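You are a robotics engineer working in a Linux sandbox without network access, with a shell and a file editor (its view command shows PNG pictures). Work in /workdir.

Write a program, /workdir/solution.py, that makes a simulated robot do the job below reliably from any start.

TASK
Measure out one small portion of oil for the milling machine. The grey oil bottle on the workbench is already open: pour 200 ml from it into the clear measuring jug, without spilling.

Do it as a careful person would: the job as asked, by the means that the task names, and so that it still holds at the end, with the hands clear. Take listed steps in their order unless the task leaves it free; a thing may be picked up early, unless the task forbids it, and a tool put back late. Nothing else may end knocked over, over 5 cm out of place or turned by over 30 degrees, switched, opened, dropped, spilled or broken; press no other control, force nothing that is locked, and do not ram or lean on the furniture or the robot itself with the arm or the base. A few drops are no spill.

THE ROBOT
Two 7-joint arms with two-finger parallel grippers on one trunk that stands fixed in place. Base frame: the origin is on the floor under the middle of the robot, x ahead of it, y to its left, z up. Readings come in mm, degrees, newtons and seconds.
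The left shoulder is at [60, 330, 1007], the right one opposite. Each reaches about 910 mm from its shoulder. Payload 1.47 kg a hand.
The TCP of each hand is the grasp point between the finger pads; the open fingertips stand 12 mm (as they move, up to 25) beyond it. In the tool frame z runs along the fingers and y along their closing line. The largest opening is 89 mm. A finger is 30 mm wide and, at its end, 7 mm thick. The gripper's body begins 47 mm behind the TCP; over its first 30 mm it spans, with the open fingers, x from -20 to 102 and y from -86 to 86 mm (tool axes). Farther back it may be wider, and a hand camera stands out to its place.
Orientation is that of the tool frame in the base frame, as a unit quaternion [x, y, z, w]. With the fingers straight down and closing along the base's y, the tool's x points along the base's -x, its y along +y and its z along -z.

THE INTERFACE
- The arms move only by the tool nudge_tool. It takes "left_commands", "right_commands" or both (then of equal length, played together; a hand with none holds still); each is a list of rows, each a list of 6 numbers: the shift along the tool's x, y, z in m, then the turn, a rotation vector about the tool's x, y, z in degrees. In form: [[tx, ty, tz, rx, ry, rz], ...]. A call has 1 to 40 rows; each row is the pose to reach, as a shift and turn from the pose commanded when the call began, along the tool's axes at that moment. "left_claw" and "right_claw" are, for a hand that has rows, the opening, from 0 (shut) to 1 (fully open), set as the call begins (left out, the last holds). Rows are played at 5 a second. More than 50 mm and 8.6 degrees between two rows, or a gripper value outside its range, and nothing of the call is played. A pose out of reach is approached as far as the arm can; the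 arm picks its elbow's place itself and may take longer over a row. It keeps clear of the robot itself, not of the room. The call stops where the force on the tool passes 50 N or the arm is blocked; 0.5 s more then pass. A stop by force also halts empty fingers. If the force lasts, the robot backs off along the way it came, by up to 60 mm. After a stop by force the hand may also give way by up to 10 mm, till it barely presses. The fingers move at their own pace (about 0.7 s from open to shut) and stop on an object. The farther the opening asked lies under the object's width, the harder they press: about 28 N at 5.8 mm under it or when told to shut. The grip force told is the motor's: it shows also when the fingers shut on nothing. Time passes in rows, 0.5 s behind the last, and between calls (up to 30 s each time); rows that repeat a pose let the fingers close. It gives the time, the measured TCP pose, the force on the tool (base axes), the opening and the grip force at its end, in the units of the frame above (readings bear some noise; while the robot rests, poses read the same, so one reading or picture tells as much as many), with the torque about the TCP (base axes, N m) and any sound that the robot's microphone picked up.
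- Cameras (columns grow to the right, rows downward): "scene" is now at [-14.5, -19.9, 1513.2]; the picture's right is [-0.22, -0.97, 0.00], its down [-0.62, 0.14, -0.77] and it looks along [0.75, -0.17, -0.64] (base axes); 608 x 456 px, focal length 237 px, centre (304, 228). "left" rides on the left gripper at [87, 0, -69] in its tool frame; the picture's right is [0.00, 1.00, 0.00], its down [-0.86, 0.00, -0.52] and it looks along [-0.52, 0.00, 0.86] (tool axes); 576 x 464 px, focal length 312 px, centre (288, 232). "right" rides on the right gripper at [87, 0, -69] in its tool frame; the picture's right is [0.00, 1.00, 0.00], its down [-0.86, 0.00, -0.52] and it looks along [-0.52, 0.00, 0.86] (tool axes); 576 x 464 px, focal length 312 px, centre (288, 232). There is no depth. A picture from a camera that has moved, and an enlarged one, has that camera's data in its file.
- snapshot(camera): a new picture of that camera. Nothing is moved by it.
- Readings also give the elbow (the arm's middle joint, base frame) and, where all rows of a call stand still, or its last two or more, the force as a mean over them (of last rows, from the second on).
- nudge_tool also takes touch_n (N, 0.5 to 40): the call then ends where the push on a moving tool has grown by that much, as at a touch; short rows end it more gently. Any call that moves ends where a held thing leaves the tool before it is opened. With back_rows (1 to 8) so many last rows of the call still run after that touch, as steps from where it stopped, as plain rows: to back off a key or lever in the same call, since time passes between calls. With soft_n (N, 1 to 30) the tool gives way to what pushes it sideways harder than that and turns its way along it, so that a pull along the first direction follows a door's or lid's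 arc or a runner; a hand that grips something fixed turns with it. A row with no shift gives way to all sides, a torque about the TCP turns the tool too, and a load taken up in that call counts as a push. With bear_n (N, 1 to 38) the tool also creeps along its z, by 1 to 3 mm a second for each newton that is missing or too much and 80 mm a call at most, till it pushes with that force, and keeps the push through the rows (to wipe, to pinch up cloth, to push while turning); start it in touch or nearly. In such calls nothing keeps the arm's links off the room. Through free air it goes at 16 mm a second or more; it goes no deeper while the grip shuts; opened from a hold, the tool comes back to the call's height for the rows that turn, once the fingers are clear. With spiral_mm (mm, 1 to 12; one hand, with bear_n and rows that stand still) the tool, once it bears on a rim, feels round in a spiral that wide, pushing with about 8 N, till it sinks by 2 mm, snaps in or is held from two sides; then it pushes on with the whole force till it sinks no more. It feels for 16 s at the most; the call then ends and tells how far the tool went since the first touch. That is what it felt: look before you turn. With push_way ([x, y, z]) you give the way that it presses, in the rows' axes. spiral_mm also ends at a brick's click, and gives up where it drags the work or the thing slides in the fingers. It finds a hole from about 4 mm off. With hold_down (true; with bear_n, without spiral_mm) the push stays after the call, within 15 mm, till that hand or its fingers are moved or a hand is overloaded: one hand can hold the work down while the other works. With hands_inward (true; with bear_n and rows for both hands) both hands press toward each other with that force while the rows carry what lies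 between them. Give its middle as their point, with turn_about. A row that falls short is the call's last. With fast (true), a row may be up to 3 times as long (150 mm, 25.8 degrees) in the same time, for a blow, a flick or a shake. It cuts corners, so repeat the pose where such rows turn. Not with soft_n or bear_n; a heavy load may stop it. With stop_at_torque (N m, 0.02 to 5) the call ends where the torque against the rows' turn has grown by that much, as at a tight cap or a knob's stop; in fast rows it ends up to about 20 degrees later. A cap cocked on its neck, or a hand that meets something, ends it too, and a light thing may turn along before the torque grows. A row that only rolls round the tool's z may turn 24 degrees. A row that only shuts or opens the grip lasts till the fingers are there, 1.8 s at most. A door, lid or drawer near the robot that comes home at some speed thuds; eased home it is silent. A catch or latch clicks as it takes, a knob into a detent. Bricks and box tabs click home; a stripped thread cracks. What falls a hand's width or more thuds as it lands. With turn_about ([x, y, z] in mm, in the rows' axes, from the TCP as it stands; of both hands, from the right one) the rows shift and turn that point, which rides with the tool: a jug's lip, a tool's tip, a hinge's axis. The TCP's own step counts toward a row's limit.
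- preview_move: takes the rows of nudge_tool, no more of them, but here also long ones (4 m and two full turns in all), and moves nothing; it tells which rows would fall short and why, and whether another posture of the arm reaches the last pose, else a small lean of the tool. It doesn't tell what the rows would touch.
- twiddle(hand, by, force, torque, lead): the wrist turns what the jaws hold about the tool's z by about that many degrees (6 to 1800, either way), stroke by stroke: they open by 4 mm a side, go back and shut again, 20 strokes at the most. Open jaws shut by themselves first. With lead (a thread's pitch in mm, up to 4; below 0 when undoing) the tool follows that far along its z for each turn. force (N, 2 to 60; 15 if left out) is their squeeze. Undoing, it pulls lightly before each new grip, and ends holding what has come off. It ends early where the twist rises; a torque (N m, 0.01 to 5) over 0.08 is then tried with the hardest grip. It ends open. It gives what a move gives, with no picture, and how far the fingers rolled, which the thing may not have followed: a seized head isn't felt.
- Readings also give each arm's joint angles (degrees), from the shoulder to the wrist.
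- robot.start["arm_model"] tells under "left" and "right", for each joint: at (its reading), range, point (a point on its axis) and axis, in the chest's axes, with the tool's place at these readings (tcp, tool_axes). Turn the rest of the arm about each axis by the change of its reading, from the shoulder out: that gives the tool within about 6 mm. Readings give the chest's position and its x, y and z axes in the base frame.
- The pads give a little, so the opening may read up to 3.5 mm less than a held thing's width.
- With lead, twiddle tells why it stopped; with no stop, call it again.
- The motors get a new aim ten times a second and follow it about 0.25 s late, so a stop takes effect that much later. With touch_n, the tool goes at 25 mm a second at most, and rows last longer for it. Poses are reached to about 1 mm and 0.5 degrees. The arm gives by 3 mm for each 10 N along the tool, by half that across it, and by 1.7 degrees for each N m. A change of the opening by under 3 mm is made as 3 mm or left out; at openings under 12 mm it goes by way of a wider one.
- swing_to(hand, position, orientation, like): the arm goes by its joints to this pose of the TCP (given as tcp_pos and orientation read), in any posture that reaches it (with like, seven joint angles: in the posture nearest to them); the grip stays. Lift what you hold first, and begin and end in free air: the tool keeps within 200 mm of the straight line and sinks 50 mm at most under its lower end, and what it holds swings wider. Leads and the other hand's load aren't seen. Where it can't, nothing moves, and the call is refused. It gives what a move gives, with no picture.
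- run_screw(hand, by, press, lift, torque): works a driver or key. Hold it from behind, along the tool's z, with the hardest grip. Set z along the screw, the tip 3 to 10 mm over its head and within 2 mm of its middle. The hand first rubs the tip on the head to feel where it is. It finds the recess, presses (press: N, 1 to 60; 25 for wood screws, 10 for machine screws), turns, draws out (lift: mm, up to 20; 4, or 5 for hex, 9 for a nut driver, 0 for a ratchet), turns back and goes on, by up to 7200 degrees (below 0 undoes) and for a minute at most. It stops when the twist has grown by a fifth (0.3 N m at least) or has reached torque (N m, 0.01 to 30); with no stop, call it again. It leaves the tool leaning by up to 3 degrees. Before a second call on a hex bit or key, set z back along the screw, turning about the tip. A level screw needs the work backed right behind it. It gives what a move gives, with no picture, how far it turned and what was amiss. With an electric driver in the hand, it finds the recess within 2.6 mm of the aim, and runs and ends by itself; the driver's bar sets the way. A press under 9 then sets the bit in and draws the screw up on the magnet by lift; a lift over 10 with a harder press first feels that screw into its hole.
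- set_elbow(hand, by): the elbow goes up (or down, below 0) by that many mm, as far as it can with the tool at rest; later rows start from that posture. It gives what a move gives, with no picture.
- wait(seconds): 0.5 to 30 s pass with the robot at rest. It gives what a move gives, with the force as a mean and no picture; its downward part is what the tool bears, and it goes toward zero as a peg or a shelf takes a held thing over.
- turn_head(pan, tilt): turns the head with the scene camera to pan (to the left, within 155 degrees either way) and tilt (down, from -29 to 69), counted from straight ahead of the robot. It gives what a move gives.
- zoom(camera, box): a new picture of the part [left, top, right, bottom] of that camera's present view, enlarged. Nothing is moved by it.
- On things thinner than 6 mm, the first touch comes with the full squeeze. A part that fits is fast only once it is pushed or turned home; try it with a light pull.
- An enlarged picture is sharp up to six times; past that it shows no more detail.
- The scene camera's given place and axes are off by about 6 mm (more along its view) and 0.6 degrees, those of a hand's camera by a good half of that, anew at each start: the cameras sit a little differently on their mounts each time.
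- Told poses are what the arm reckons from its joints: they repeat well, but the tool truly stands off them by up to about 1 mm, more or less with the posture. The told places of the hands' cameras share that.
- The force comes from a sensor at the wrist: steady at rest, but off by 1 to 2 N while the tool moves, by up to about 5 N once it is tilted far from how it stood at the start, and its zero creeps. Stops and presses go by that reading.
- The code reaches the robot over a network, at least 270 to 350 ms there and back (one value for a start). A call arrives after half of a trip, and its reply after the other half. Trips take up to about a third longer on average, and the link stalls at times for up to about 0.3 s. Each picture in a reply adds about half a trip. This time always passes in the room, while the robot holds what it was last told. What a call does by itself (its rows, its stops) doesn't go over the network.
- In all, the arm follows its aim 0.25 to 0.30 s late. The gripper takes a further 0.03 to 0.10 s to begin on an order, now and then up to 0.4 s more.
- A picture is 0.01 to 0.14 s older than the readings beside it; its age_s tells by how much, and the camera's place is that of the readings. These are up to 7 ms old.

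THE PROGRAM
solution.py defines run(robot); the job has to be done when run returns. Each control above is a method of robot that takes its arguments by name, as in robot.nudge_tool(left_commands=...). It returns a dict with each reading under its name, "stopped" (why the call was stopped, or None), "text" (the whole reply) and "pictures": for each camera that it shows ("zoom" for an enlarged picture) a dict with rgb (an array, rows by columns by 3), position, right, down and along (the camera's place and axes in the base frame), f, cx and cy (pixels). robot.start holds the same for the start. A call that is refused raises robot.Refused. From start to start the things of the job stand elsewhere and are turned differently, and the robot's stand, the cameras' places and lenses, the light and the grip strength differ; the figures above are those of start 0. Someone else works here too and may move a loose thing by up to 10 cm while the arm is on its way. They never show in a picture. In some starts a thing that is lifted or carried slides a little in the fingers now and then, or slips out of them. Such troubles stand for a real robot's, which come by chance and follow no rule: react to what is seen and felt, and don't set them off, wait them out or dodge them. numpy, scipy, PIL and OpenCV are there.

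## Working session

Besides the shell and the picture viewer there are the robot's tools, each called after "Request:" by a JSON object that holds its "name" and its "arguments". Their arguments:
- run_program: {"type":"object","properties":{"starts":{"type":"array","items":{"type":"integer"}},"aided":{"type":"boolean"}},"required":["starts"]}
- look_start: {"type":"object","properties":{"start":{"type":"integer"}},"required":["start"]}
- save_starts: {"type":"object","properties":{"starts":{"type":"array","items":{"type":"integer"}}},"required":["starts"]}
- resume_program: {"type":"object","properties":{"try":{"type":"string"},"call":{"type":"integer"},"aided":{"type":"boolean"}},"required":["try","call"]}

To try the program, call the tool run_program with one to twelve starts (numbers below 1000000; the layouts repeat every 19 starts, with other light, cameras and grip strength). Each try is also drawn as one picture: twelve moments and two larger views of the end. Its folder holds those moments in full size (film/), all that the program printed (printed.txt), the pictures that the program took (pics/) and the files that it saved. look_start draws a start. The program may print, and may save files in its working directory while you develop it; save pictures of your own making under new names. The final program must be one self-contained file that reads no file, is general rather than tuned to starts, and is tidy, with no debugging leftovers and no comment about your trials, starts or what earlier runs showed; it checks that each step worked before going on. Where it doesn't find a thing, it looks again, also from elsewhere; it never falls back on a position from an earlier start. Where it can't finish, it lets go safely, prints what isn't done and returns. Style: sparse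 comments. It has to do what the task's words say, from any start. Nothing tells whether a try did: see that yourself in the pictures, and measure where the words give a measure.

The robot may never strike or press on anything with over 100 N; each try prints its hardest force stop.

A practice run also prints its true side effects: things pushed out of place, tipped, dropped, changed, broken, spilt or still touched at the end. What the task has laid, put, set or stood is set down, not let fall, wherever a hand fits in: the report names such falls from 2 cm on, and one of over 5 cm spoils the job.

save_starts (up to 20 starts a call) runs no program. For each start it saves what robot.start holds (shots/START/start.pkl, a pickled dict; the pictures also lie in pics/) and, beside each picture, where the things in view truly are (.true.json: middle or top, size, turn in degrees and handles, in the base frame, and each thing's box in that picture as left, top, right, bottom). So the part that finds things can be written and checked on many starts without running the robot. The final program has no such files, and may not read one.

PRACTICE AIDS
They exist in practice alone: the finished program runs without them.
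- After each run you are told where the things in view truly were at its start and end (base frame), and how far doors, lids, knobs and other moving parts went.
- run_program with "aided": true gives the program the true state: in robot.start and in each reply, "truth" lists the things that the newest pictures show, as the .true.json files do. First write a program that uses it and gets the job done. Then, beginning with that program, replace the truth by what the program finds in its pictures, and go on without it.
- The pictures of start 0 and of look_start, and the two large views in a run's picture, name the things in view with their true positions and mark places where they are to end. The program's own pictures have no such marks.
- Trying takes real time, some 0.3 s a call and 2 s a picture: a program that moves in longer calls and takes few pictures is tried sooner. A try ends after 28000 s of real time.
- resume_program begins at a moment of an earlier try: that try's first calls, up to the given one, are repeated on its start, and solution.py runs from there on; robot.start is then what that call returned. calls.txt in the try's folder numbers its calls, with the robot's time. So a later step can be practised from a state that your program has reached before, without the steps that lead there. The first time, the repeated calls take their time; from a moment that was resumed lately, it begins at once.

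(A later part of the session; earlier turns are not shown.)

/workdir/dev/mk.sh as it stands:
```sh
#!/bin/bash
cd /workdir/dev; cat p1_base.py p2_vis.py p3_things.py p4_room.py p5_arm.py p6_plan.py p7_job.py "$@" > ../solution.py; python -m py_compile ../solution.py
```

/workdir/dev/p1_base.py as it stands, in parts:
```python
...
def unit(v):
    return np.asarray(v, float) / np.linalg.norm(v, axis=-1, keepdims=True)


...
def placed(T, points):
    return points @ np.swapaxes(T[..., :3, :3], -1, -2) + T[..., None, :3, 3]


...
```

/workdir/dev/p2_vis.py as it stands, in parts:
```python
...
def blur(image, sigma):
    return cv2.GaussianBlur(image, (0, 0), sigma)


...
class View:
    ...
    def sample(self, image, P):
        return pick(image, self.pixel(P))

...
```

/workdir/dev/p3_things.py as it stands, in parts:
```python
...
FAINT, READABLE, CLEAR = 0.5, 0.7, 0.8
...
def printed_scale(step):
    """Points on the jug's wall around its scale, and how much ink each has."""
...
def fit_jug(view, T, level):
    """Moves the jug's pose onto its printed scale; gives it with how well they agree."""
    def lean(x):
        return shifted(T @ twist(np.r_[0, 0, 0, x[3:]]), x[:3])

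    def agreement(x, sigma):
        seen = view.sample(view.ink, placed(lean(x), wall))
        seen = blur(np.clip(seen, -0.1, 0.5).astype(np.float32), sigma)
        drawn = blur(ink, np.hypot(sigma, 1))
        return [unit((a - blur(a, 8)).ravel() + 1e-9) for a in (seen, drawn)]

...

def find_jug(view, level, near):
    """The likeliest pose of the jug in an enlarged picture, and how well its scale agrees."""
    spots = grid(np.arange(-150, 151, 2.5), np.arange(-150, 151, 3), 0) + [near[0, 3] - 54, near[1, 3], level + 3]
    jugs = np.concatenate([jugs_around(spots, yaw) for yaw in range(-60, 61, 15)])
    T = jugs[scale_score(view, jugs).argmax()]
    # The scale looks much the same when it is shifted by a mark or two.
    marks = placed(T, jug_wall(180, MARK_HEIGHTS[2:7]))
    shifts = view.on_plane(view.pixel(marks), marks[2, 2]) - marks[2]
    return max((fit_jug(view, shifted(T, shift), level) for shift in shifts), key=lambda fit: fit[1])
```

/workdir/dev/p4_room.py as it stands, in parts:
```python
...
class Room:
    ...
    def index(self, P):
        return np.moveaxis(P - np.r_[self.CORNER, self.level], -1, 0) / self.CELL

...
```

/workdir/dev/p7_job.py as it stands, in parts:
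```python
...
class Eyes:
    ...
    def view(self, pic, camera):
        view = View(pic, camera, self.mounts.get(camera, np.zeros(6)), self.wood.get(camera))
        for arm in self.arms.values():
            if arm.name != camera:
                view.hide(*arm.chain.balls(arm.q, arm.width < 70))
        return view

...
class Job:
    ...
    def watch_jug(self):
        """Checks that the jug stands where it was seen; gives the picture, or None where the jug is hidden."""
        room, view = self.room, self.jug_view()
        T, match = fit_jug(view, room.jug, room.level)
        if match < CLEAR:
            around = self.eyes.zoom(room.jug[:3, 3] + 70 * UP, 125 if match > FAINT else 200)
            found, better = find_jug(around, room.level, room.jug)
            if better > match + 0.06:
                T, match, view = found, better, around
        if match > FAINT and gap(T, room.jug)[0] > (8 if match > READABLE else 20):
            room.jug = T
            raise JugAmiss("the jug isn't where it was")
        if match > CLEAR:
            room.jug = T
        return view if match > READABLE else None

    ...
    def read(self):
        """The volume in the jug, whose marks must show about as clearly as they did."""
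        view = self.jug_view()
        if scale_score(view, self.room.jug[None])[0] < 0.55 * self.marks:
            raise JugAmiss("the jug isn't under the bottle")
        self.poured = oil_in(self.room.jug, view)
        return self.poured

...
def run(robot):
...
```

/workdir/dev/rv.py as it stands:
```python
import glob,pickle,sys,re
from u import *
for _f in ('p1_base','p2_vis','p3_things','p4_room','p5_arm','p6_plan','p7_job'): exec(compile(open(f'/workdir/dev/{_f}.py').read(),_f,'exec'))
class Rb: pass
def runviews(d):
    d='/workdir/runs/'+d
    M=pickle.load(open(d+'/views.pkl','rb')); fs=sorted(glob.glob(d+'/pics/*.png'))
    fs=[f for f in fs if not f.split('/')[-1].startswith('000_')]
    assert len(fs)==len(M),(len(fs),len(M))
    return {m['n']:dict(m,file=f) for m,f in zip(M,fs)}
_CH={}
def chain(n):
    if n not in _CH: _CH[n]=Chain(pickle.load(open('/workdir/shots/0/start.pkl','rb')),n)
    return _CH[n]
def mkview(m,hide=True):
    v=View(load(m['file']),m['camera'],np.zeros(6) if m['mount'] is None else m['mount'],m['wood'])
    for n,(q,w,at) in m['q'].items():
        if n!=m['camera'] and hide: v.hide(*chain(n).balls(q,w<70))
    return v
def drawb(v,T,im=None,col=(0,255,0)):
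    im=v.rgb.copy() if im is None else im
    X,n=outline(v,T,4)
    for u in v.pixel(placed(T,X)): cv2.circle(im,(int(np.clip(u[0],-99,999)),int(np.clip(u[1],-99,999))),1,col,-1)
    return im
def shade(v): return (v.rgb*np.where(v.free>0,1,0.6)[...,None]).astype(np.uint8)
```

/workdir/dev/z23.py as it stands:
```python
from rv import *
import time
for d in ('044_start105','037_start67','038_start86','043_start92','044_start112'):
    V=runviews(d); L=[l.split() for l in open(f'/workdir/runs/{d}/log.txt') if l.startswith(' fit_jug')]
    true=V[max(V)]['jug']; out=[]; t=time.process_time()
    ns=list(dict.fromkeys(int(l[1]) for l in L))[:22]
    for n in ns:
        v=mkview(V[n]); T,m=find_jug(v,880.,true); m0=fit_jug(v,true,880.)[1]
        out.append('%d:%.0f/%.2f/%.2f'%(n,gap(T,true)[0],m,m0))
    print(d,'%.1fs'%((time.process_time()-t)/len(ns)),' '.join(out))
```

```bash
cd /workdir/dev; cat p1_base.py p2_vis.py p4_room.py
```

```text
"""Pours 200 ml of oil from the grey bottle into the measuring jug."""
import time
from functools import cached_property

import cv2
import numpy as np
from scipy import ndimage
from scipy.optimize import least_squares
from scipy.spatial.transform import Rotation as Rot

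TARGET_ML = 200.0
UP = np.array([0.0, 0.0, 1.0])


class Setback(Exception):
    """A step that didn't work."""


# ---------------------------------------------------------------- geometry (mm and degrees)

def unit(v):
    return np.asarray(v, float) / np.linalg.norm(v, axis=-1, keepdims=True)


def rot(axis, deg):
    return Rot.from_rotvec(np.multiply.outer(np.radians(deg), axis)).as_matrix()


def flat(deg):
    a = np.radians(deg)
    return np.stack([np.cos(a), np.sin(a), 0 * a], axis=-1)


def wrap(deg, period=360):
    return (deg + period / 2) % period - period / 2


def pose(R, p):
    p = np.asarray(p, float)
    T = np.zeros(np.broadcast_shapes(R.shape[:-2], p.shape[:-1]) + (4, 4))
    T[..., :3, :3], T[..., :3, 3], T[..., 3, 3] = R, p, 1
    return T


def twist(six):
    return pose(Rot.from_rotvec(np.radians(six[3:])).as_matrix(), six[:3])


def shifted(T, by):
    return pose(T[..., :3, :3], T[..., :3, 3] + by)


def placed(T, points):
    return points @ np.swapaxes(T[..., :3, :3], -1, -2) + T[..., None, :3, 3]


def standing(p, yaw):
    return pose(rot(UP, yaw), p)


def yaw_of(T):
    return np.degrees(np.arctan2(T[..., 1, 0], T[..., 0, 0]))


def aim(heading, pitch):
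    """Tool axes with the fingers along the heading, pitched down, and the camera on top."""
    z = flat(heading) * np.cos(np.radians(pitch)) - UP * np.sin(np.radians(pitch))
    y = flat(heading - 90)
    return np.c_[np.cross(y, z), y, z]


def gap(A, B):
    turn = Rot.from_matrix(A[:3, :3].T @ B[:3, :3]).magnitude()
    return np.linalg.norm(A[:3, 3] - B[:3, 3]), np.degrees(turn)


def grid(xs, ys, z):
    gx, gy = np.meshgrid(xs, ys, indexing="ij")
    return np.dstack([gx, gy, np.full(gx.shape, z)]).astype(float)


def lattice(*axes):
    return np.stack(np.meshgrid(*axes), axis=-1).reshape(-1, len(axes))


def peak(three):
    a, b, c = three
    return float(np.clip(0.5 * (a - c) / min(a - 2 * b + c, -1e-9), -1, 1))


def summits(score, count, apart):
    """Indices of the highest local maxima."""
    at = np.argwhere(score == ndimage.maximum_filter(score, 2 * apart + 1))
    return [tuple(i) for i in at[np.argsort(-score[tuple(at.T)])[:count]]]


# ---------------------------------------------------------------- pictures

FINGER_OUTLINE = np.array([[.37, .15], [.52, .15], [.72, .48], [.95, .66], [.95, .8], [0, .8], [0, .65],
                           [.48, .65], [.31, .36]])
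GREY_AGAINST_WOOD = np.array([-0.35, -0.10])


def blur(image, sigma):
    return cv2.GaussianBlur(image, (0, 0), sigma)


def pick(image, uv):
    """Image values at the pixels uv, of any shape."""
    spots = np.clip(uv.reshape(-1, 2), -9, 9999).astype(np.float32)
    table = np.pad(spots, ((0, -len(spots) % 1024), (0, 0))).reshape(-1, 1024, 2)
    values = cv2.remap(image, table, None, cv2.INTER_LINEAR)
    return values.reshape((-1,) + image.shape[2:])[:len(spots)].reshape(uv.shape[:-1] + image.shape[2:])


class View:
    """A picture with its camera, corrected for how the camera sits on its mount."""

    def __init__(self, pic, camera, mount=(0,) * 6, wood=None):
        self.rgb, self.camera, self.wood = np.asarray(pic["rgb"]), camera, wood
        self.f, self.centre = pic["f"], np.array([pic["cx"], pic["cy"]], float)
        axes = Rot.from_matrix(np.c_[pic["right"], pic["down"], pic["along"]]).as_matrix()
        self.told = pose(axes, pic["position"])
        self.seat(mount)
        self.free = np.full(self.rgb.shape[:2], 255, np.uint8)
        self.free[[0, 1, -2, -1]] = self.free[:, [0, 1, -2, -1]] = 0
        if camera != "scene":
            for side in (-1, 1):
                cv2.fillPoly(self.free, [(FINGER_OUTLINE * [side, 1] * self.f + self.centre).astype(np.int32)], 0)

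    def seat(self, mount):
        T = self.told @ twist(mount)
        self.axes, self.eye = T[:3, :3], T[:3, 3]

    def pixel(self, P):
        d = (P - self.eye) @ self.axes
        return self.centre - 0.5 + self.f * d[..., :2] / np.maximum(d[..., 2:], 1e-3)

    def on_plane(self, uv, z):
        d = np.c_[(uv + 0.5 - self.centre) / self.f, np.ones(len(uv))] @ self.axes.T
        return self.eye + d * ((z - self.eye[2]) / d[:, 2:])

    def scale(self, P):
        """Pixels to the mm at P."""
        return self.f / max((P - self.eye) @ self.axes[:, 2], 30)

    def sample(self, image, P):
        return pick(image, self.pixel(P))

    def sees(self, P):
        return self.sample(self.free, P) > 250

    def hide(self, centres, radii):
        for c, r in zip(centres, radii):
            if (c - self.eye) @ self.axes[:, 2] > 1.5 * r:
                u, v = self.pixel(c)
                cv2.circle(self.free, (int(u), int(v)), int(1.2 * r * self.scale(c)), 0, -1)

    @cached_property
    def log(self):
        return np.log(blur(self.rgb.astype(np.float32), 0.6) + 8)

    @cached_property
    def tint(self):
        r, g, b = np.moveaxis(blur(self.log, 0.5), 2, 0)
        return np.dstack([r - b, 2 * g - r - b])

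    @cached_property
    def greyness(self):
        off, light = self.tint - self.wood, self.log.mean(axis=2)
        grey = 1.1 - np.linalg.norm(off - GREY_AGAINST_WOOD, axis=2) / 0.33
        wooden = np.linalg.norm(off, axis=2) < 0.06
        if self.camera != "scene" and wooden.any():
            # Seen at a slant, the bottle's walls are dark and mirror the wood.
            dark = (np.percentile(light[wooden], 60) - 0.2 - light) / 0.3
            sheen = 3 - np.linalg.norm((off + [0.17, 0.05]) / [0.09, 0.06], axis=2)
            grey = np.maximum(grey, np.minimum(dark, sheen))
        return np.clip(grey, 0, 1).astype(np.float32)

    @cached_property
    def ink(self):
        """Thin red marks."""
        red = np.clip(128 + 150 * (self.log[..., 0] - self.log[..., 1]), 0, 255)
        return (red - cv2.medianBlur(red.astype(np.uint8), 21 if self.f > 1000 else 11)) / 150


def calibrate(views, level):
    """Bench height and camera mounts, from the bench's grain as seen in all the views."""
    step, half, reach = 1.5, 16, 22
    plane = grid(np.arange(350, 1150, step), np.arange(-750, 750, step), level)
    tops = [v.sample(v.log.mean(axis=2), plane) for v in views]
    tops = [np.clip(blur(top, 0.9) - blur(top, 5), -0.12, 0.12) for top in tops]
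    seen = [ndimage.minimum_filter(v.sees(plane), 2 * half + 1) for v in views]
    matches, m = [], half + reach
    for i, j in zip(*np.triu_indices(len(views), 1)):
        found = []
        for r in range(m, plane.shape[0] - m, 30):
            for c in range(m, plane.shape[1] - m, 30):
                if not (seen[i][r, c] and seen[j][r, c]):
                    continue
                fit = cv2.matchTemplate(tops[j][r - m:r + m + 1, c - m:c + m + 1],
                                        tops[i][r - half:r + half + 1, c - half:c + half + 1], cv2.TM_CCOEFF_NORMED)
                _, best, _, (x, y) = cv2.minMaxLoc(fit)
                if best < 0.55 or not (0 < x < 2 * reach and 0 < y < 2 * reach):
                    continue
                off = [y + peak(fit[y - 1:y + 2, x]) - reach, x + peak(fit[y, x - 1:x + 2]) - reach, 0]
                fit[max(y - 3, 0):y + 4, max(x - 3, 0):x + 4] = 0
                if fit.max() < best - 0.1:
                    found.append([plane[r, c], plane[r, c] + step * np.array(off)])
        if len(found) > 5:
            found = np.array(found)
            matches.append((views[i], views[i].pixel(found[:, 0]), views[j], views[j].pixel(found[:, 1])))
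    if not matches:
        raise Setback("the bench isn't seen")
    cameras = ("scene", "left", "right")
    spread = np.array([[5, 5, 8, .5, .5, .5], [2.5] * 3 + [.3] * 3, [2.5] * 3 + [.3] * 3]).ravel()

    def misfit(x, softness):
        for v in views:
            v.seat(x[1:].reshape(3, 6)[cameras.index(v.camera)])
        e = np.concatenate([(a.on_plane(ua, x[0]) - b.on_plane(ub, x[0]))[:, :2] for a, ua, b, ub in matches])
        e = e / np.sqrt(1 + (e ** 2).sum(axis=1, keepdims=True) / softness ** 2)
        off = x[0] - level
        return np.r_[e.ravel() / 6, x[1:] / spread, off / np.sqrt(1 + (off / 8) ** 2)]

    x = np.r_[level, np.zeros(18)]
    for softness in (12, 3):
        x = least_squares(misfit, x, args=(softness,), x_scale=np.r_[3, spread], max_nfev=25).x
    return x[0], dict(zip(cameras, x[1:].reshape(3, 6)))


def wood_tint(view, level):
    plane = grid(np.arange(600, 1000, 10), np.arange(-500, 150, 10), level)
    return np.median(view.sample(view.tint, plane)[view.sees(plane)], axis=0)


def stereo(a, b, level):
    """Points seen from two places a short level step apart."""
    step, base = 1.6, np.linalg.norm(b.eye - a.eye)
    ex = unit(b.eye - a.eye)
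    ey = unit(np.cross(-UP, ex))
    gx, gy = np.meshgrid(np.arange(-400, 1100, step), np.arange(-760, 760, step))
    rays = gx[..., None] * ex + gy[..., None] * ey + (a.eye[2] - level) * np.cross(ex, ey)
    (A, in_a), (B, in_b) = [(v.sample(v.rgb, a.eye + rays), v.sees(a.eye + rays)) for v in (a, b)]
    B = np.clip(B * (A[in_a & in_b].mean() / B[in_a & in_b].mean()), 0, 255).astype(np.uint8)
    matcher = cv2.StereoSGBM_create(-24, 112, 5, P1=400, P2=3200, disp12MaxDiff=1, preFilterCap=31,
                                    uniquenessRatio=8, speckleWindowSize=150, speckleRange=1,
                                    mode=cv2.STEREO_SGBM_MODE_SGBM_3WAY)
    shift = matcher.compute(A, B) / 16.0
    rows, cols = np.indices(shift.shape)
    ok = (shift > -23) & in_a & in_b[rows, np.clip(np.round(cols - shift).astype(int), 0, shift.shape[1] - 1)]
    rays, shift = rays[ok], shift[ok]
    off_bench = shift - base / step * (rays[:, 2] / (level - a.eye[2]) - 1)
    shift -= np.median(off_bench[np.abs(off_bench) < 3])
    return a.eye + rays * (base / (base + shift * step))[:, None]


# ---------------------------------------------------------------- the room

def local(T, P):
    return (P - T[:3, 3]) @ T[:3, :3]


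def outside(*excess):
    """Distance from a shape, given how far a point lies beyond it along its axes."""
    excess = np.array(excess)
    return np.linalg.norm(np.maximum(excess, 0), axis=0) + np.minimum(excess.max(axis=0), 0)


def off_jug(T, P):
    x, y, z = np.moveaxis(local(T, P), -1, 0)
    above = z - JUG_HEIGHT - 2
    return np.min([outside(np.hypot(x, y) - 52 - 0.056 * np.clip(z, 0, JUG_HEIGHT), above),
                   outside(np.hypot(x, y - 50) - 20, above),
                   outside(np.abs(x) - 9, np.abs(y + 78) - 27, z - 135)], axis=0)


def off_bottle(T, P):
    x, y, z = np.moveaxis(local(T, P), -1, 0)
    body = outside(np.abs(x) - 46, np.abs(y) - 17, z - 178) - 12
    return np.minimum(np.maximum(body, (np.abs(x) + z - 213) * 0.707), outside(np.hypot(x, y) - 17, z - LIP[2] - 10))


def patches(mask, least):
    """The mask without its parts of fewer than so many cells."""
    parts = ndimage.label(mask, np.ones((3, 3)))[0]
    return mask & (np.bincount(parts.ravel())[parts] >= least)


def cloth_on(cells, views):
    """The cells under and right beside a large blue patch."""
    votes = sum(v.sees(cells) * np.sign(v.wood[0] - 0.7 - v.sample(v.tint, cells)[..., 0]) for v in views)
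    return ndimage.binary_dilation(patches(votes > 0, 400), np.ones((7, 7)))


class Room:
    """The bench and what stands on it, apart from the bottle and the jug."""
    CELL, CORNER, SHAPE = 10.0, np.array([250.0, -850.0]), (100, 165)

    def __init__(self, clouds, views, level, bottle, jug):
        self.level, self.jug = level, jug
        cells = grid(*[self.CORNER[k] + self.CELL * np.arange(self.SHAPE[k]) for k in (0, 1)], level)
        wooden = np.any([v.sees(cells) & (np.linalg.norm(v.sample(v.tint, cells) - v.wood, axis=2) < 0.12)
                         for v in views], axis=0)
        top = ndimage.binary_opening(self.tally(np.concatenate(clouds))[..., 0] > 10, np.ones((3, 3)))
        if (top & wooden).sum() < 1500:
            raise Setback("too little of the bench is seen")
        self.front = cells[np.argmax(top.sum(axis=1) > 25), 0, 0]
        bench = cells[..., 0] >= self.front
        spread = ndimage.binary_opening(wooden & bench, np.ones((3, 3))).sum(axis=0)
        self.left = cells[0, np.flatnonzero(spread > 8)[-1], 1]
        bench &= cells[..., 1] <= self.left

        heights = []
        for P in clouds:
            count = self.tally(P[(off_bottle(bottle, P) > 28) & (off_jug(jug, P) > 22)])
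            heights.append(((count >= 5) * np.arange(count.shape[2])).max(axis=2))
        seconded = np.sort([ndimage.maximum_filter(h, 3) for h in heights], axis=0)[-2]
        self.height = np.minimum(np.max(heights, axis=0), seconded + 3) * bench
        # A plain cloth lies flat, whatever false depths it gives.
        self.height *= patches((self.height >= np.where(wooden, 4, 2)) & ~cloth_on(cells, views), 4)
        air = (np.arange(50) > self.height[..., None]) | (self.height[..., None] == 0)
        self.field = ndimage.distance_transform_edt(air) * self.CELL - 6
        bare = (wooden | (off_bottle(bottle, cells + 20 * UP) < 20)) & bench & (self.height == 0)
        self.bare = ndimage.distance_transform_edt(bare) * self.CELL - 5

    def tally(self, P):
        i, size = np.round(self.index(P)).astype(int), np.r_[self.SHAPE, 32]
        count = np.zeros(size)
        np.add.at(count, tuple(i[:, np.all((i.T >= 0) & (i.T < size), axis=1)]), 1)
        return count

    def index(self, P):
        return np.moveaxis(P - np.r_[self.CORNER, self.level], -1, 0) / self.CELL

    def off_things(self, P):
        clutter = ndimage.map_coordinates(self.field, self.index(P), order=1, mode="nearest")
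        return np.minimum(clutter, off_jug(self.jug, P))

    def off_furniture(self, P):
        """From the bench, and from a wall that may stand beyond its left end."""
        x, y, z = np.moveaxis(P, -1, 0)
        return np.minimum(outside(self.front - 10 - x, z - self.level), self.left + 85 - y)

    def off_edge(self, P):
        """How far the bare bench reaches around P."""
        return ndimage.map_coordinates(self.bare, self.index(P)[:2], order=1, mode="nearest")
```

```bash
cd /workdir/runs; for d in 03[7-9]_* 04*; do [ -f $d/log.txt ] && echo $d $(awk '/^survey/{print "|"; next} /fit_jug/{printf "%s ", $NF}' $d/log.txt | tr '\n' ' ' | cut -c1-150); done | head -70
```

```text
037_start65 0.91 | 0.91 0.91 0.91 0.91 0.91 0.91 0.91 0.91 0.89 0.68 0.89 0.89 0.89 |
037_start66 0.9 | 0.85 0.81 0.6 0.9 0.9 0.9 0.89 -0.02 0.28 0.67 0.81
037_start67 0.74 | 0.45 0.48 0.9 0.9 0.9 0.88 0.85 0.46 0.43
037_start68 0.92 | 0.42 0.44 0.56 0.36 0.22 0.92 0.92 0.92 0.92 0.81 0.43 0.47 0.13 0.29
037_start69 0.9 | 0.76 0.24 0.26 0.12 0.3 0.29 0.21 0.24 0.16 0.16 0.14 0.07 0.08 0.19 0.06 0.19 | -0.03 0.29 0.9 0.9 0.9 0.89 0.05 0.28 0.06 0.15 0.73
037_start70 0.9 | 0.91 0.91 0.91 0.9 0.9 0.13 0.25 0.9 0.9 0.91 0.88 0.88 0.85 0.88 0.88 0.88 0.88
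037_start71 0.9 | 0.9 0.9 0.9 0.89 | 0.89 0.05 0.32 0.89 0.89 0.9 0.87 0.4 0.37 0.88 0.88 | 0.87 0.88 | 0.88 0.87
037_start72 0.91 | 0.41 0.31 0.51 0.91 0.9 0.91 0.88 0.18 0.32 0.39 0.28
037_start73 0.89 | 0.89 0.88 0.88 0.77 0.33 0.15 0.91 0.89 0.89 0.89 0.88 0.87 0.87 0.85 0.87 0.87 0.88
037_start74 0.9 | 0.91 0.91 0.91 0.9 0.9 0.9 0.91 0.91 0.9 0.42 0.42 0.9 0.9 0.9
037_start75 0.89 | 0.56 0.46 0.45 0.89 0.89 0.9 0.86 0.44 0.37 0.49 0.42
037_start76 0.91 | 0.8 0.26 0.29 0.91 0.91 0.91 0.89 0.44 0.27 0.78
038_start77 0.92 | 0.92 0.92 0.92 0.92 0.92 0.92 0.92 0.72 0.82 0.92
038_start78 0.91 | 0.91 0.9 0.9 0.9 0.9 0.29 0.31 0.9 0.91 0.91 0.89 0.14 0.29 0.89 0.89 0.89 0.89 0.89
038_start79 0.91 | 0.31 0.37 0.06 0.32 0.91 0.91 0.91 0.91 0.05 0.31 0.38 0.36
038_start80 0.92 | 0.92 0.92 0.92 0.92 0.92 0.92 0.02 0.16 0.92 0.92 0.92 0.91 0.9 0.91 0.91 0.91 0.91 0.91 0.91
038_start81 0.92 | 0.91 0.91 0.71 0.67 0.02 0.31 0.91 0.91 0.91 0.91 0.91 0.55 0.66 0.92 0.92 0.92
038_start82 0.9 | 0.9 0.9 0.9 0.79 -0.0 0.3 0.9 0.9 0.9 0.88 0.27 0.3 0.79 0.88 0.88 0.88
038_start83 0.91 | 0.82 0.9 0.69 0.9 0.91 0.91 0.91 0.05 0.14 0.91 0.48 0.32
038_start84 0.89 | 0.89 0.9 0.89 0.88 0.86 0.89 0.89 0.89 0.87 0.87 0.86 0.88 0.87 0.88
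038_start85 0.9 | 0.9 0.91 0.07 0.31 0.91 0.91 0.91 0.9 0.91 0.36 0.34 0.88
038_start86 0.76 | 0.48 0.46 0.91 0.91 0.91 0.92 0.9 0.9 0.45 0.42
038_start87 0.89 | 0.48 0.47 0.52 0.25 0.31 0.89 0.89 0.9 0.87 0.73 0.48 0.33 0.37 0.32
038_start88 0.9 | 0.69 0.05 0.29 0.9 0.91 0.91 0.9 0.42 0.34 0.03 0.26 0.7
039_start68 0.92 | 0.37 0.39 0.53 0.33 0.27 0.92 0.92 0.92
039_start75 0.89 | 0.54 0.37 0.35 0.84 0.89 0.9
039_start76 0.91 | 0.8 0.18 0.3 0.91 0.91 0.92
039_start86 0.76 | 0.47 0.44 0.91 0.91 0.91 0.91
040_start76 0.91 | 0.81 0.27 0.28 0.91 0.91 0.92
041_start68 0.92 | 0.43 0.44 0.52 0.38 0.3 0.92 0.92 0.93
041_start75 0.89 | 0.55 0.51 0.89 0.89 0.89
041_start76 0.91 | 0.81 0.11 0.29 0.91 0.91 0.91
041_start86 0.76 | 0.48 0.46 0.91 0.91 0.91 0.91
042_start75 0.89 0.89 | 0.56 0.25 0.28 0.9 0.9 0.9
042_start76 0.91 | 0.91 0.91 | 0.79 0.06 0.25 0.91 0.91 0.91 0.91 0.92 0.92 0.92 0.92 0.19 0.25 0.67
043_start100 0.9 | 0.9 0.9 0.67 0.66 0.36 0.32 0.9 0.9 0.9 0.9 0.9 0.57 0.65 0.9 0.9 0.91
043_start89 0.91 | 0.91 0.91 0.91 0.84 0.74 0.92 0.91 0.91 0.91 0.9 0.8 0.89 0.89 0.89 0.89 0.89
043_start90 0.92 | 0.92 0.92 0.92 0.92 0.92 0.02 0.31 0.92 0.92 0.92 0.9 0.91 0.85 0.9 0.9 0.9 0.9
043_start91 0.9 | 0.42 0.29 0.52 0.9 0.9 0.9 0.86 0.53 0.35 0.33
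043_start92 0.88 | 0.88 0.88 0.88 0.77 0.78 0.88 | 0.87 0.81 0.02 0.31 0.88 0.88 0.88 0.86 0.03 0.18 0.61 0.86 0.87 | 0.87 0.86
043_start93 0.91 | 0.91 0.91 0.91 0.91 0.91 0.03 0.29 0.91 0.91 0.91 0.9 0.06 0.18 0.91 0.91 0.9 0.9
043_start94 0.88 | 0.53 0.35 0.33 0.87 0.88 0.89 0.84 0.28 0.28 0.46 0.41
043_start95 0.92 | 0.81 0.16 0.28 0.92 0.92 0.92 0.9 0.02 0.29 0.9 0.79
043_start96 0.89 | 0.89 0.89 | 0.72 0.35 0.35 0.89 0.89 0.89 0.87 0.61 0.85 0.66 0.87 | 0.68 0.87 |
043_start97 0.91 | 0.91 0.91 | 0.91 0.9 0.9 0.9 0.9 0.9 0.38 0.21 0.91 0.91 0.91 0.9 0.89 0.89 0.9 0.89 0.89 0.89
043_start98 0.91 | 0.91 | 0.3 0.36 0.02 0.3 0.91 0.91 0.91 0.9 0.08 0.3 0.05 0.22
043_start99 0.89 | 0.88 0.88 0.88 0.69 0.79 0.53 0.89 0.89 0.58 -0.0 0.32 0.77 0.76 0.85 0.85 0.85
044_start101 0.9 | 0.9 0.9 0.59 0.79 0.03 0.32 0.9 0.9 0.9 0.88 0.29 0.31 0.79 0.88 0.88 0.88
044_start102 0.87 | 0.83 0.86 0.65 0.86 0.87 0.87 0.88 0.01 0.21 0.87 0.62
044_start103 0.92 | 0.92 0.91 0.91 0.91 0.9 0.91 0.92 0.92 0.91 0.88 0.9 0.91 0.91 0.91
044_start104 0.88 | 0.87 0.79 0.65 0.87 0.87 0.88 0.88 0.03 0.28 0.66 0.87
044_start105 0.66 | 0.49 0.45 0.73 0.73 0.73 0.73 0.71 0.69 0.69 0.69 0.69 0.01 0.27 0.44 0.39 0.73 | 0.45 0.36 0.88 0.89 0.89 0.89 0.89 0.88 0.46 0.27
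044_start106 0.91 | 0.45 0.3 0.43 0.28 0.12 0.3 0.9 0.9 0.9 0.89 0.01 0.3 0.89 0.89 0.89 |
044_start107 0.89 | 0.76 0.06 0.31 0.89 0.89 0.89 0.89 0.08 0.3 0.68
044_start108 0.9 | 0.9 0.9 0.9 0.9 0.9 0.09 0.32 0.9 0.9 0.9 0.87 0.84 0.87 0.87 0.87 0.87 0.87
044_start109 0.9 | 0.9 0.9 | 0.78 0.15 0.23 0.31 0.31 0.9 0.91 0.53 0.79 0.78 0.87 0.87
044_start110 0.9 | 0.37 0.27 0.42 0.26 0.9 0.89 0.9 0.86 0.67 0.42 0.21
044_start111 0.87 | 0.86 0.86 0.87 0.76 0.77 0.85 0.86 0.87 0.87 0.84 0.81 0.84 0.85 0.85 0.85
044_start112 0.9 | 0.91 | 0.91 0.91 0.9 0.9 0.77 0.9 | 0.9 0.42 0.4 0.91 0.9 0.9 0.04 0.29 0.9 0.91 0.91 0.9 -0.01 0.26 0.9 0.9 0.9 | 0.9 0.9
```

```bash
cd /workdir/dev; python - <<'E'
import re
s=open('p3_things.py').read()
old=s[s.index("    def agreement(x, sigma):"):s.index("def find_jug(")]
new='''    def pattern(image, sigma):
        image = blur(image, sigma)
        return unit((image - blur(image, 8)).ravel() + 1e-9)

    def seen(x, sigma):
        return pattern(np.clip(view.sample(view.ink, placed(lean(x), wall)), -0.1, 0.5).astype(np.float32), sigma)

    def misfit(x, sigma):
        J = lean(x)
        return np.r_[40 * (seen(x, sigma) - drawn), (J[2, 3] - level - 3) / 1.5, J[:2, 2] / 0.03]

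    wall, ink = printed_scale(0.7)
    x = np.zeros(6)
    for sigma in (3, 1):
        drawn = pattern(ink, np.hypot(sigma, 1))
        x = least_squares(misfit, x, args=(sigma,), max_nfev=10,
                          jac=lambda x, s: np.transpose([(misfit(x + e, s) - misfit(x - e, s)) / 0.4
                                                         for e in 0.2 * np.eye(6)])).x
    return lean(x), float(seen(x, 1) @ drawn)


'''
s=s.replace(old,new); open('p3_things.py','w').write(s)
s=open('p7_job.py').read()
s=s.replace("if better > match + 0.06:","if better > max(match, FAINT) + 0.07:")
open('p7_job.py','w').write(s)
E
time python z23.py
```

```text
044_start105 5.4s 19:0/0.72/0.72 38:40/0.49/0.47 39:40/0.47/0.44 43:3/0.88/0.88 47:2/0.88/0.88 51:3/0.88/0.88 55:2/0.88/0.88 86:4/0.88/0.88 90:4/0.88/0.88 94:3/0.88/0.88 98:4/0.88/0.88 105:4/0.88/0.88 109:167/0.18/0.16 110:123/0.28/0.14 114:39/0.44/0.41 115:73/0.40/0.36 140:2/0.73/0.73 159:11/0.45/0.45 160:83/0.36/0.40 164:2/0.88/0.88 168:1/0.89/0.89 172:1/0.89/0.89
037_start67 5.3s 19:4/0.74/0.74 38:38/0.50/0.45 39:42/0.48/0.41 43:5/0.90/0.90 47:5/0.90/0.90 51:5/0.90/0.90 106:6/0.88/0.88 110:2/0.85/0.85 114:36/0.52/0.46 115:37/0.48/0.42
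038_start86 5.3s 19:2/0.76/0.76 38:43/0.50/0.48 39:43/0.49/0.46 43:3/0.91/0.91 47:2/0.91/0.91 51:2/0.91/0.91 55:3/0.92/0.92 94:2/0.90/0.90 98:1/0.90/0.90 102:42/0.49/0.45 103:37/0.45/0.42
043_start92 5.1s 19:2/0.88/0.88 38:2/0.88/0.88 42:1/0.88/0.88 46:1/0.88/0.88 72:1/0.77/0.77 76:2/0.78/0.78 107:1/0.88/0.88 126:1/0.87/0.87 130:2/0.81/0.81 134:87/0.28/0.08 135:154/0.32/0.10 139:2/0.88/0.88 143:1/0.88/0.88 147:1/0.88/0.88 196:1/0.86/0.86 200:130/0.20/0.04 201:129/0.20/0.12 205:6/0.62/0.61 209:1/0.86/0.86 257:0/0.87/0.87 276:1/0.87/0.87 280:1/0.86/0.86
044_start112 5.2s 19:1/0.90/0.90 58:1/0.91/0.91 77:0/0.91/0.91 81:1/0.91/0.91 85:1/0.90/0.90 111:1/0.90/0.90 115:2/0.77/0.77 141:2/0.90/0.90 160:0/0.90/0.90 164:34/0.43/0.42 165:34/0.38/0.40 169:2/0.91/0.91 195:1/0.90/0.91 199:2/0.90/0.90 203:143/0.27/0.03 204:147/0.22/0.07 208:1/0.90/0.90 212:1/0.91/0.91 216:1/0.91/0.91 254:1/0.90/0.90 258:118/0.30/-0.02 259:111/0.27/0.04
real	4m7.811s
user	7m19.805s
sys	0m16.081s
```

```bash
cd /workdir/dev; cat > z24.py <<'E'
from rv import *
import time,cProfile,pstats
V=runviews('044_start105'); true=V[max(V)]['jug']
v=mkview(V[43]); v.ink
t=time.process_time(); w=time.time(); fit_jug(v,true,880.); print(time.process_time()-t,time.time()-w)
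cProfile.run('find_jug(v,880.,true)','/tmp/p'); pstats.Stats('/tmp/p').sort_stats('tottime').print_stats(8)
E
python z24.py | cut -c1-150 | tail -22
```

```text
0.666375554 0.35042262077331543
Thu Dec 24 15:36:30 2026    /tmp/p

         237332 function calls (237044 primitive calls) in 2.407 seconds

   Ordered by: internal time
   List reduced from 233 to 8 due to restriction <8>

   ncalls  tottime  percall  cumtime  percall filename:lineno(function)
      985    0.558    0.001    0.558    0.001 p2_vis:41(pixel)
      985    0.324    0.000    0.327    0.000 p1_base:53(placed)
     1983    0.297    0.000    0.297    0.000 {GaussianBlur}
      984    0.085    0.000    0.085    0.000 {remap}
```

```bash
cd /workdir/dev; ./mk.sh hooks.py
```

```text
(no output)
```

Request:
{"name": "run_program", "arguments": {"starts": [105], "aided": true}}

```text
start 105: the program ran to its end; ended at 151 s after 113 calls; force stops 0; side effects: none; picture: runs/045_start105/film.png
truly, at the start (base frame, mm): way oil bottle middle [559.0, 133.0, 991.0], turned 117.0 degrees; measuring jug middle [698.0, 204.0, 954.0], turned -91.0 degrees
truly, at the end (base frame, mm): way oil bottle middle [558.0, 130.0, 991.0], turned 117.0 degrees; measuring jug middle [698.0, 205.0, 953.0], turned -90.0 degrees; deburring stone middle [610.0, -390.0, 892.0], turned 0.0 degrees; job card middle [600.0, -200.0, 881.0], turned -90.0 degrees; microfibre cloth middle [700.0, 419.0, 883.0], its own corners [[536.0, 588.0, 884.0], [534.0, 265.0, 883.0], [854.0, 255.0, 883.0], [859.0, 579.0, 883.0]], 100% lying open; parts scale tare button middle [584.0, -655.0, 899.0], slid to -0.0 (shut 0.0, open 2.0)
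truly, parts that move: parts scale tare button slides from 0 (shut) to 2 (open) mm: -0 at the start, -0 to -0 on the way, -0 at the end; spray button slides from 0 (shut) to 4 (open) mm: -0 at the start, -0 to -0 on the way, -0 at the end; left workbench drawer slides from 0 (shut) to 465 (open) mm: 0 at the start, 0 to 0 on the way, 0 at the end
Done: about 199 ml of oil are in the jug.
```

```bash
cd /workdir/dev; python z15.py 045; grep -E "^survey|fit_jug|setback|final" ../runs/045_start105/log.txt | cut -c1-110 | awk '{print}' | head -60
```

```text
 fit_jug 19 [698.0 217.9 881.4 y0.1 t1.7] 0.72
 fit_jug 19 [714.2 222.7 882.5 y-1.5 t1.2] 0.27
 fit_jug 19 [730.8 233.0 884.8 y3.1 t3.1] 0.66
 fit_jug 19 [751.6 237.9 881.0 y-0.4 t1.7] 0.24
 fit_jug 19 [768.1 247.8 883.5 y5.0 t4.4] 0.55
 fit_jug 20 [999.1 -154.6 883.5 y13.2 t1.8] 0.19
 fit_jug 20 [1049.3 -189.2 881.9 y-3.8 t10.0] 0.22
 fit_jug 20 [1062.1 -171.7 882.5 y5.1 t3.0] 0.21
 fit_jug 20 [1111.6 -183.0 882.0 y3.1 t11.5] 0.24
 fit_jug 20 [1118.4 -181.4 882.3 y1.7 t5.1] 0.22
 fit_jug 21 [488.0 -291.0 881.3 y15.1 t0.3] 0.13
 fit_jug 21 [496.7 -296.4 884.2 y16.5 t0.9] 0.06
 fit_jug 21 [512.1 -304.6 883.4 y12.4 t2.4] 0.18
 fit_jug 21 [523.9 -319.2 882.8 y9.6 t1.1] 0.03
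 fit_jug 21 [532.0 -314.9 882.4 y13.7 t5.4] 0.13
 fit_jug 23 [662.6 199.8 879.6 y-4.1 t3.1] 0.49
 fit_jug 23 [679.2 207.4 881.4 y-4.0 t1.8] 0.3
 fit_jug 23 [698.5 218.4 881.0 y0.1 t1.8] 0.72
 fit_jug 23 [715.3 225.8 882.5 y0.9 t2.1] 0.26
 fit_jug 23 [731.1 233.6 884.9 y3.1 t3.4] 0.67
 fit_jug 25 [662.0 198.9 879.1 y-4.8 t3.5] 0.49
 fit_jug 25 [678.3 207.1 882.8 y-3.5 t1.6] 0.3
 fit_jug 25 [696.5 217.0 882.7 y-0.3 t1.6] 0.72
 fit_jug 25 [713.3 225.0 884.4 y0.9 t2.2] 0.26
 fit_jug 25 [730.4 232.9 885.4 y2.9 t3.2] 0.67
 fit_jug 27 [688.3 224.6 880.0 y-0.2 t1.9] 0.68
 fit_jug 27 [693.0 221.0 880.2 y-0.7 t2.4] 0.14
 fit_jug 27 [696.9 217.8 883.8 y0.4 t2.0] 0.86
 fit_jug 27 [702.4 212.7 882.4 y-0.7 t1.1] 0.13
 fit_jug 27 [706.5 210.0 887.8 y0.8 t1.9] 0.63
survey 12.09 879.59 500.0 590.0 [557.6 130.1 879.6 y117.0 t0.0] [696.9 217.8 883.8 y0.4 t2.0]
 fit_jug 46 [689.8 208.5 881.1 y-6.6 t3.3] 0.48
 fit_jug 47 [675.5 207.4 880.6 y1.6 t1.3] 0.2
 fit_jug 47 [687.2 212.2 881.1 y-0.8 t2.3] 0.18
 fit_jug 47 [704.5 216.5 881.4 y0.9 t1.5] 0.44
 fit_jug 47 [720.0 232.5 883.1 y7.6 t4.1] 0.13
 fit_jug 47 [734.1 235.6 882.7 y4.1 t3.6] 0.47
 fit_jug 51 [696.9 216.0 882.4 y-0.6 t1.3] 0.84
 fit_jug 55 [697.2 217.4 882.3 y0.2 t1.6] 0.89
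 fit_jug 59 [696.1 217.0 883.4 y0.1 t1.6] 0.89
 fit_jug 63 [696.9 217.1 882.5 y0.1 t1.5] 0.89
 fit_jug 96 [696.0 217.3 883.7 y0.7 t1.1] 0.89
 fit_jug 100 [696.5 218.0 883.2 y1.0 t1.3] 0.86
 fit_jug 104 [691.9 212.3 881.3 y-4.1 t2.1] 0.43
 fit_jug 105 [728.1 227.9 883.0 y0.7 t0.9] 0.44
 fit_jug 105 [740.6 229.1 882.6 y-3.4 t1.7] 0.14
 fit_jug 105 [765.7 247.8 882.4 y3.8 t4.7] 0.42
 fit_jug 105 [777.7 242.0 883.1 y-4.0 t0.7] 0.12
 fit_jug 105 [797.0 256.1 884.2 y2.9 t3.1] 0.38
final 193.43
```

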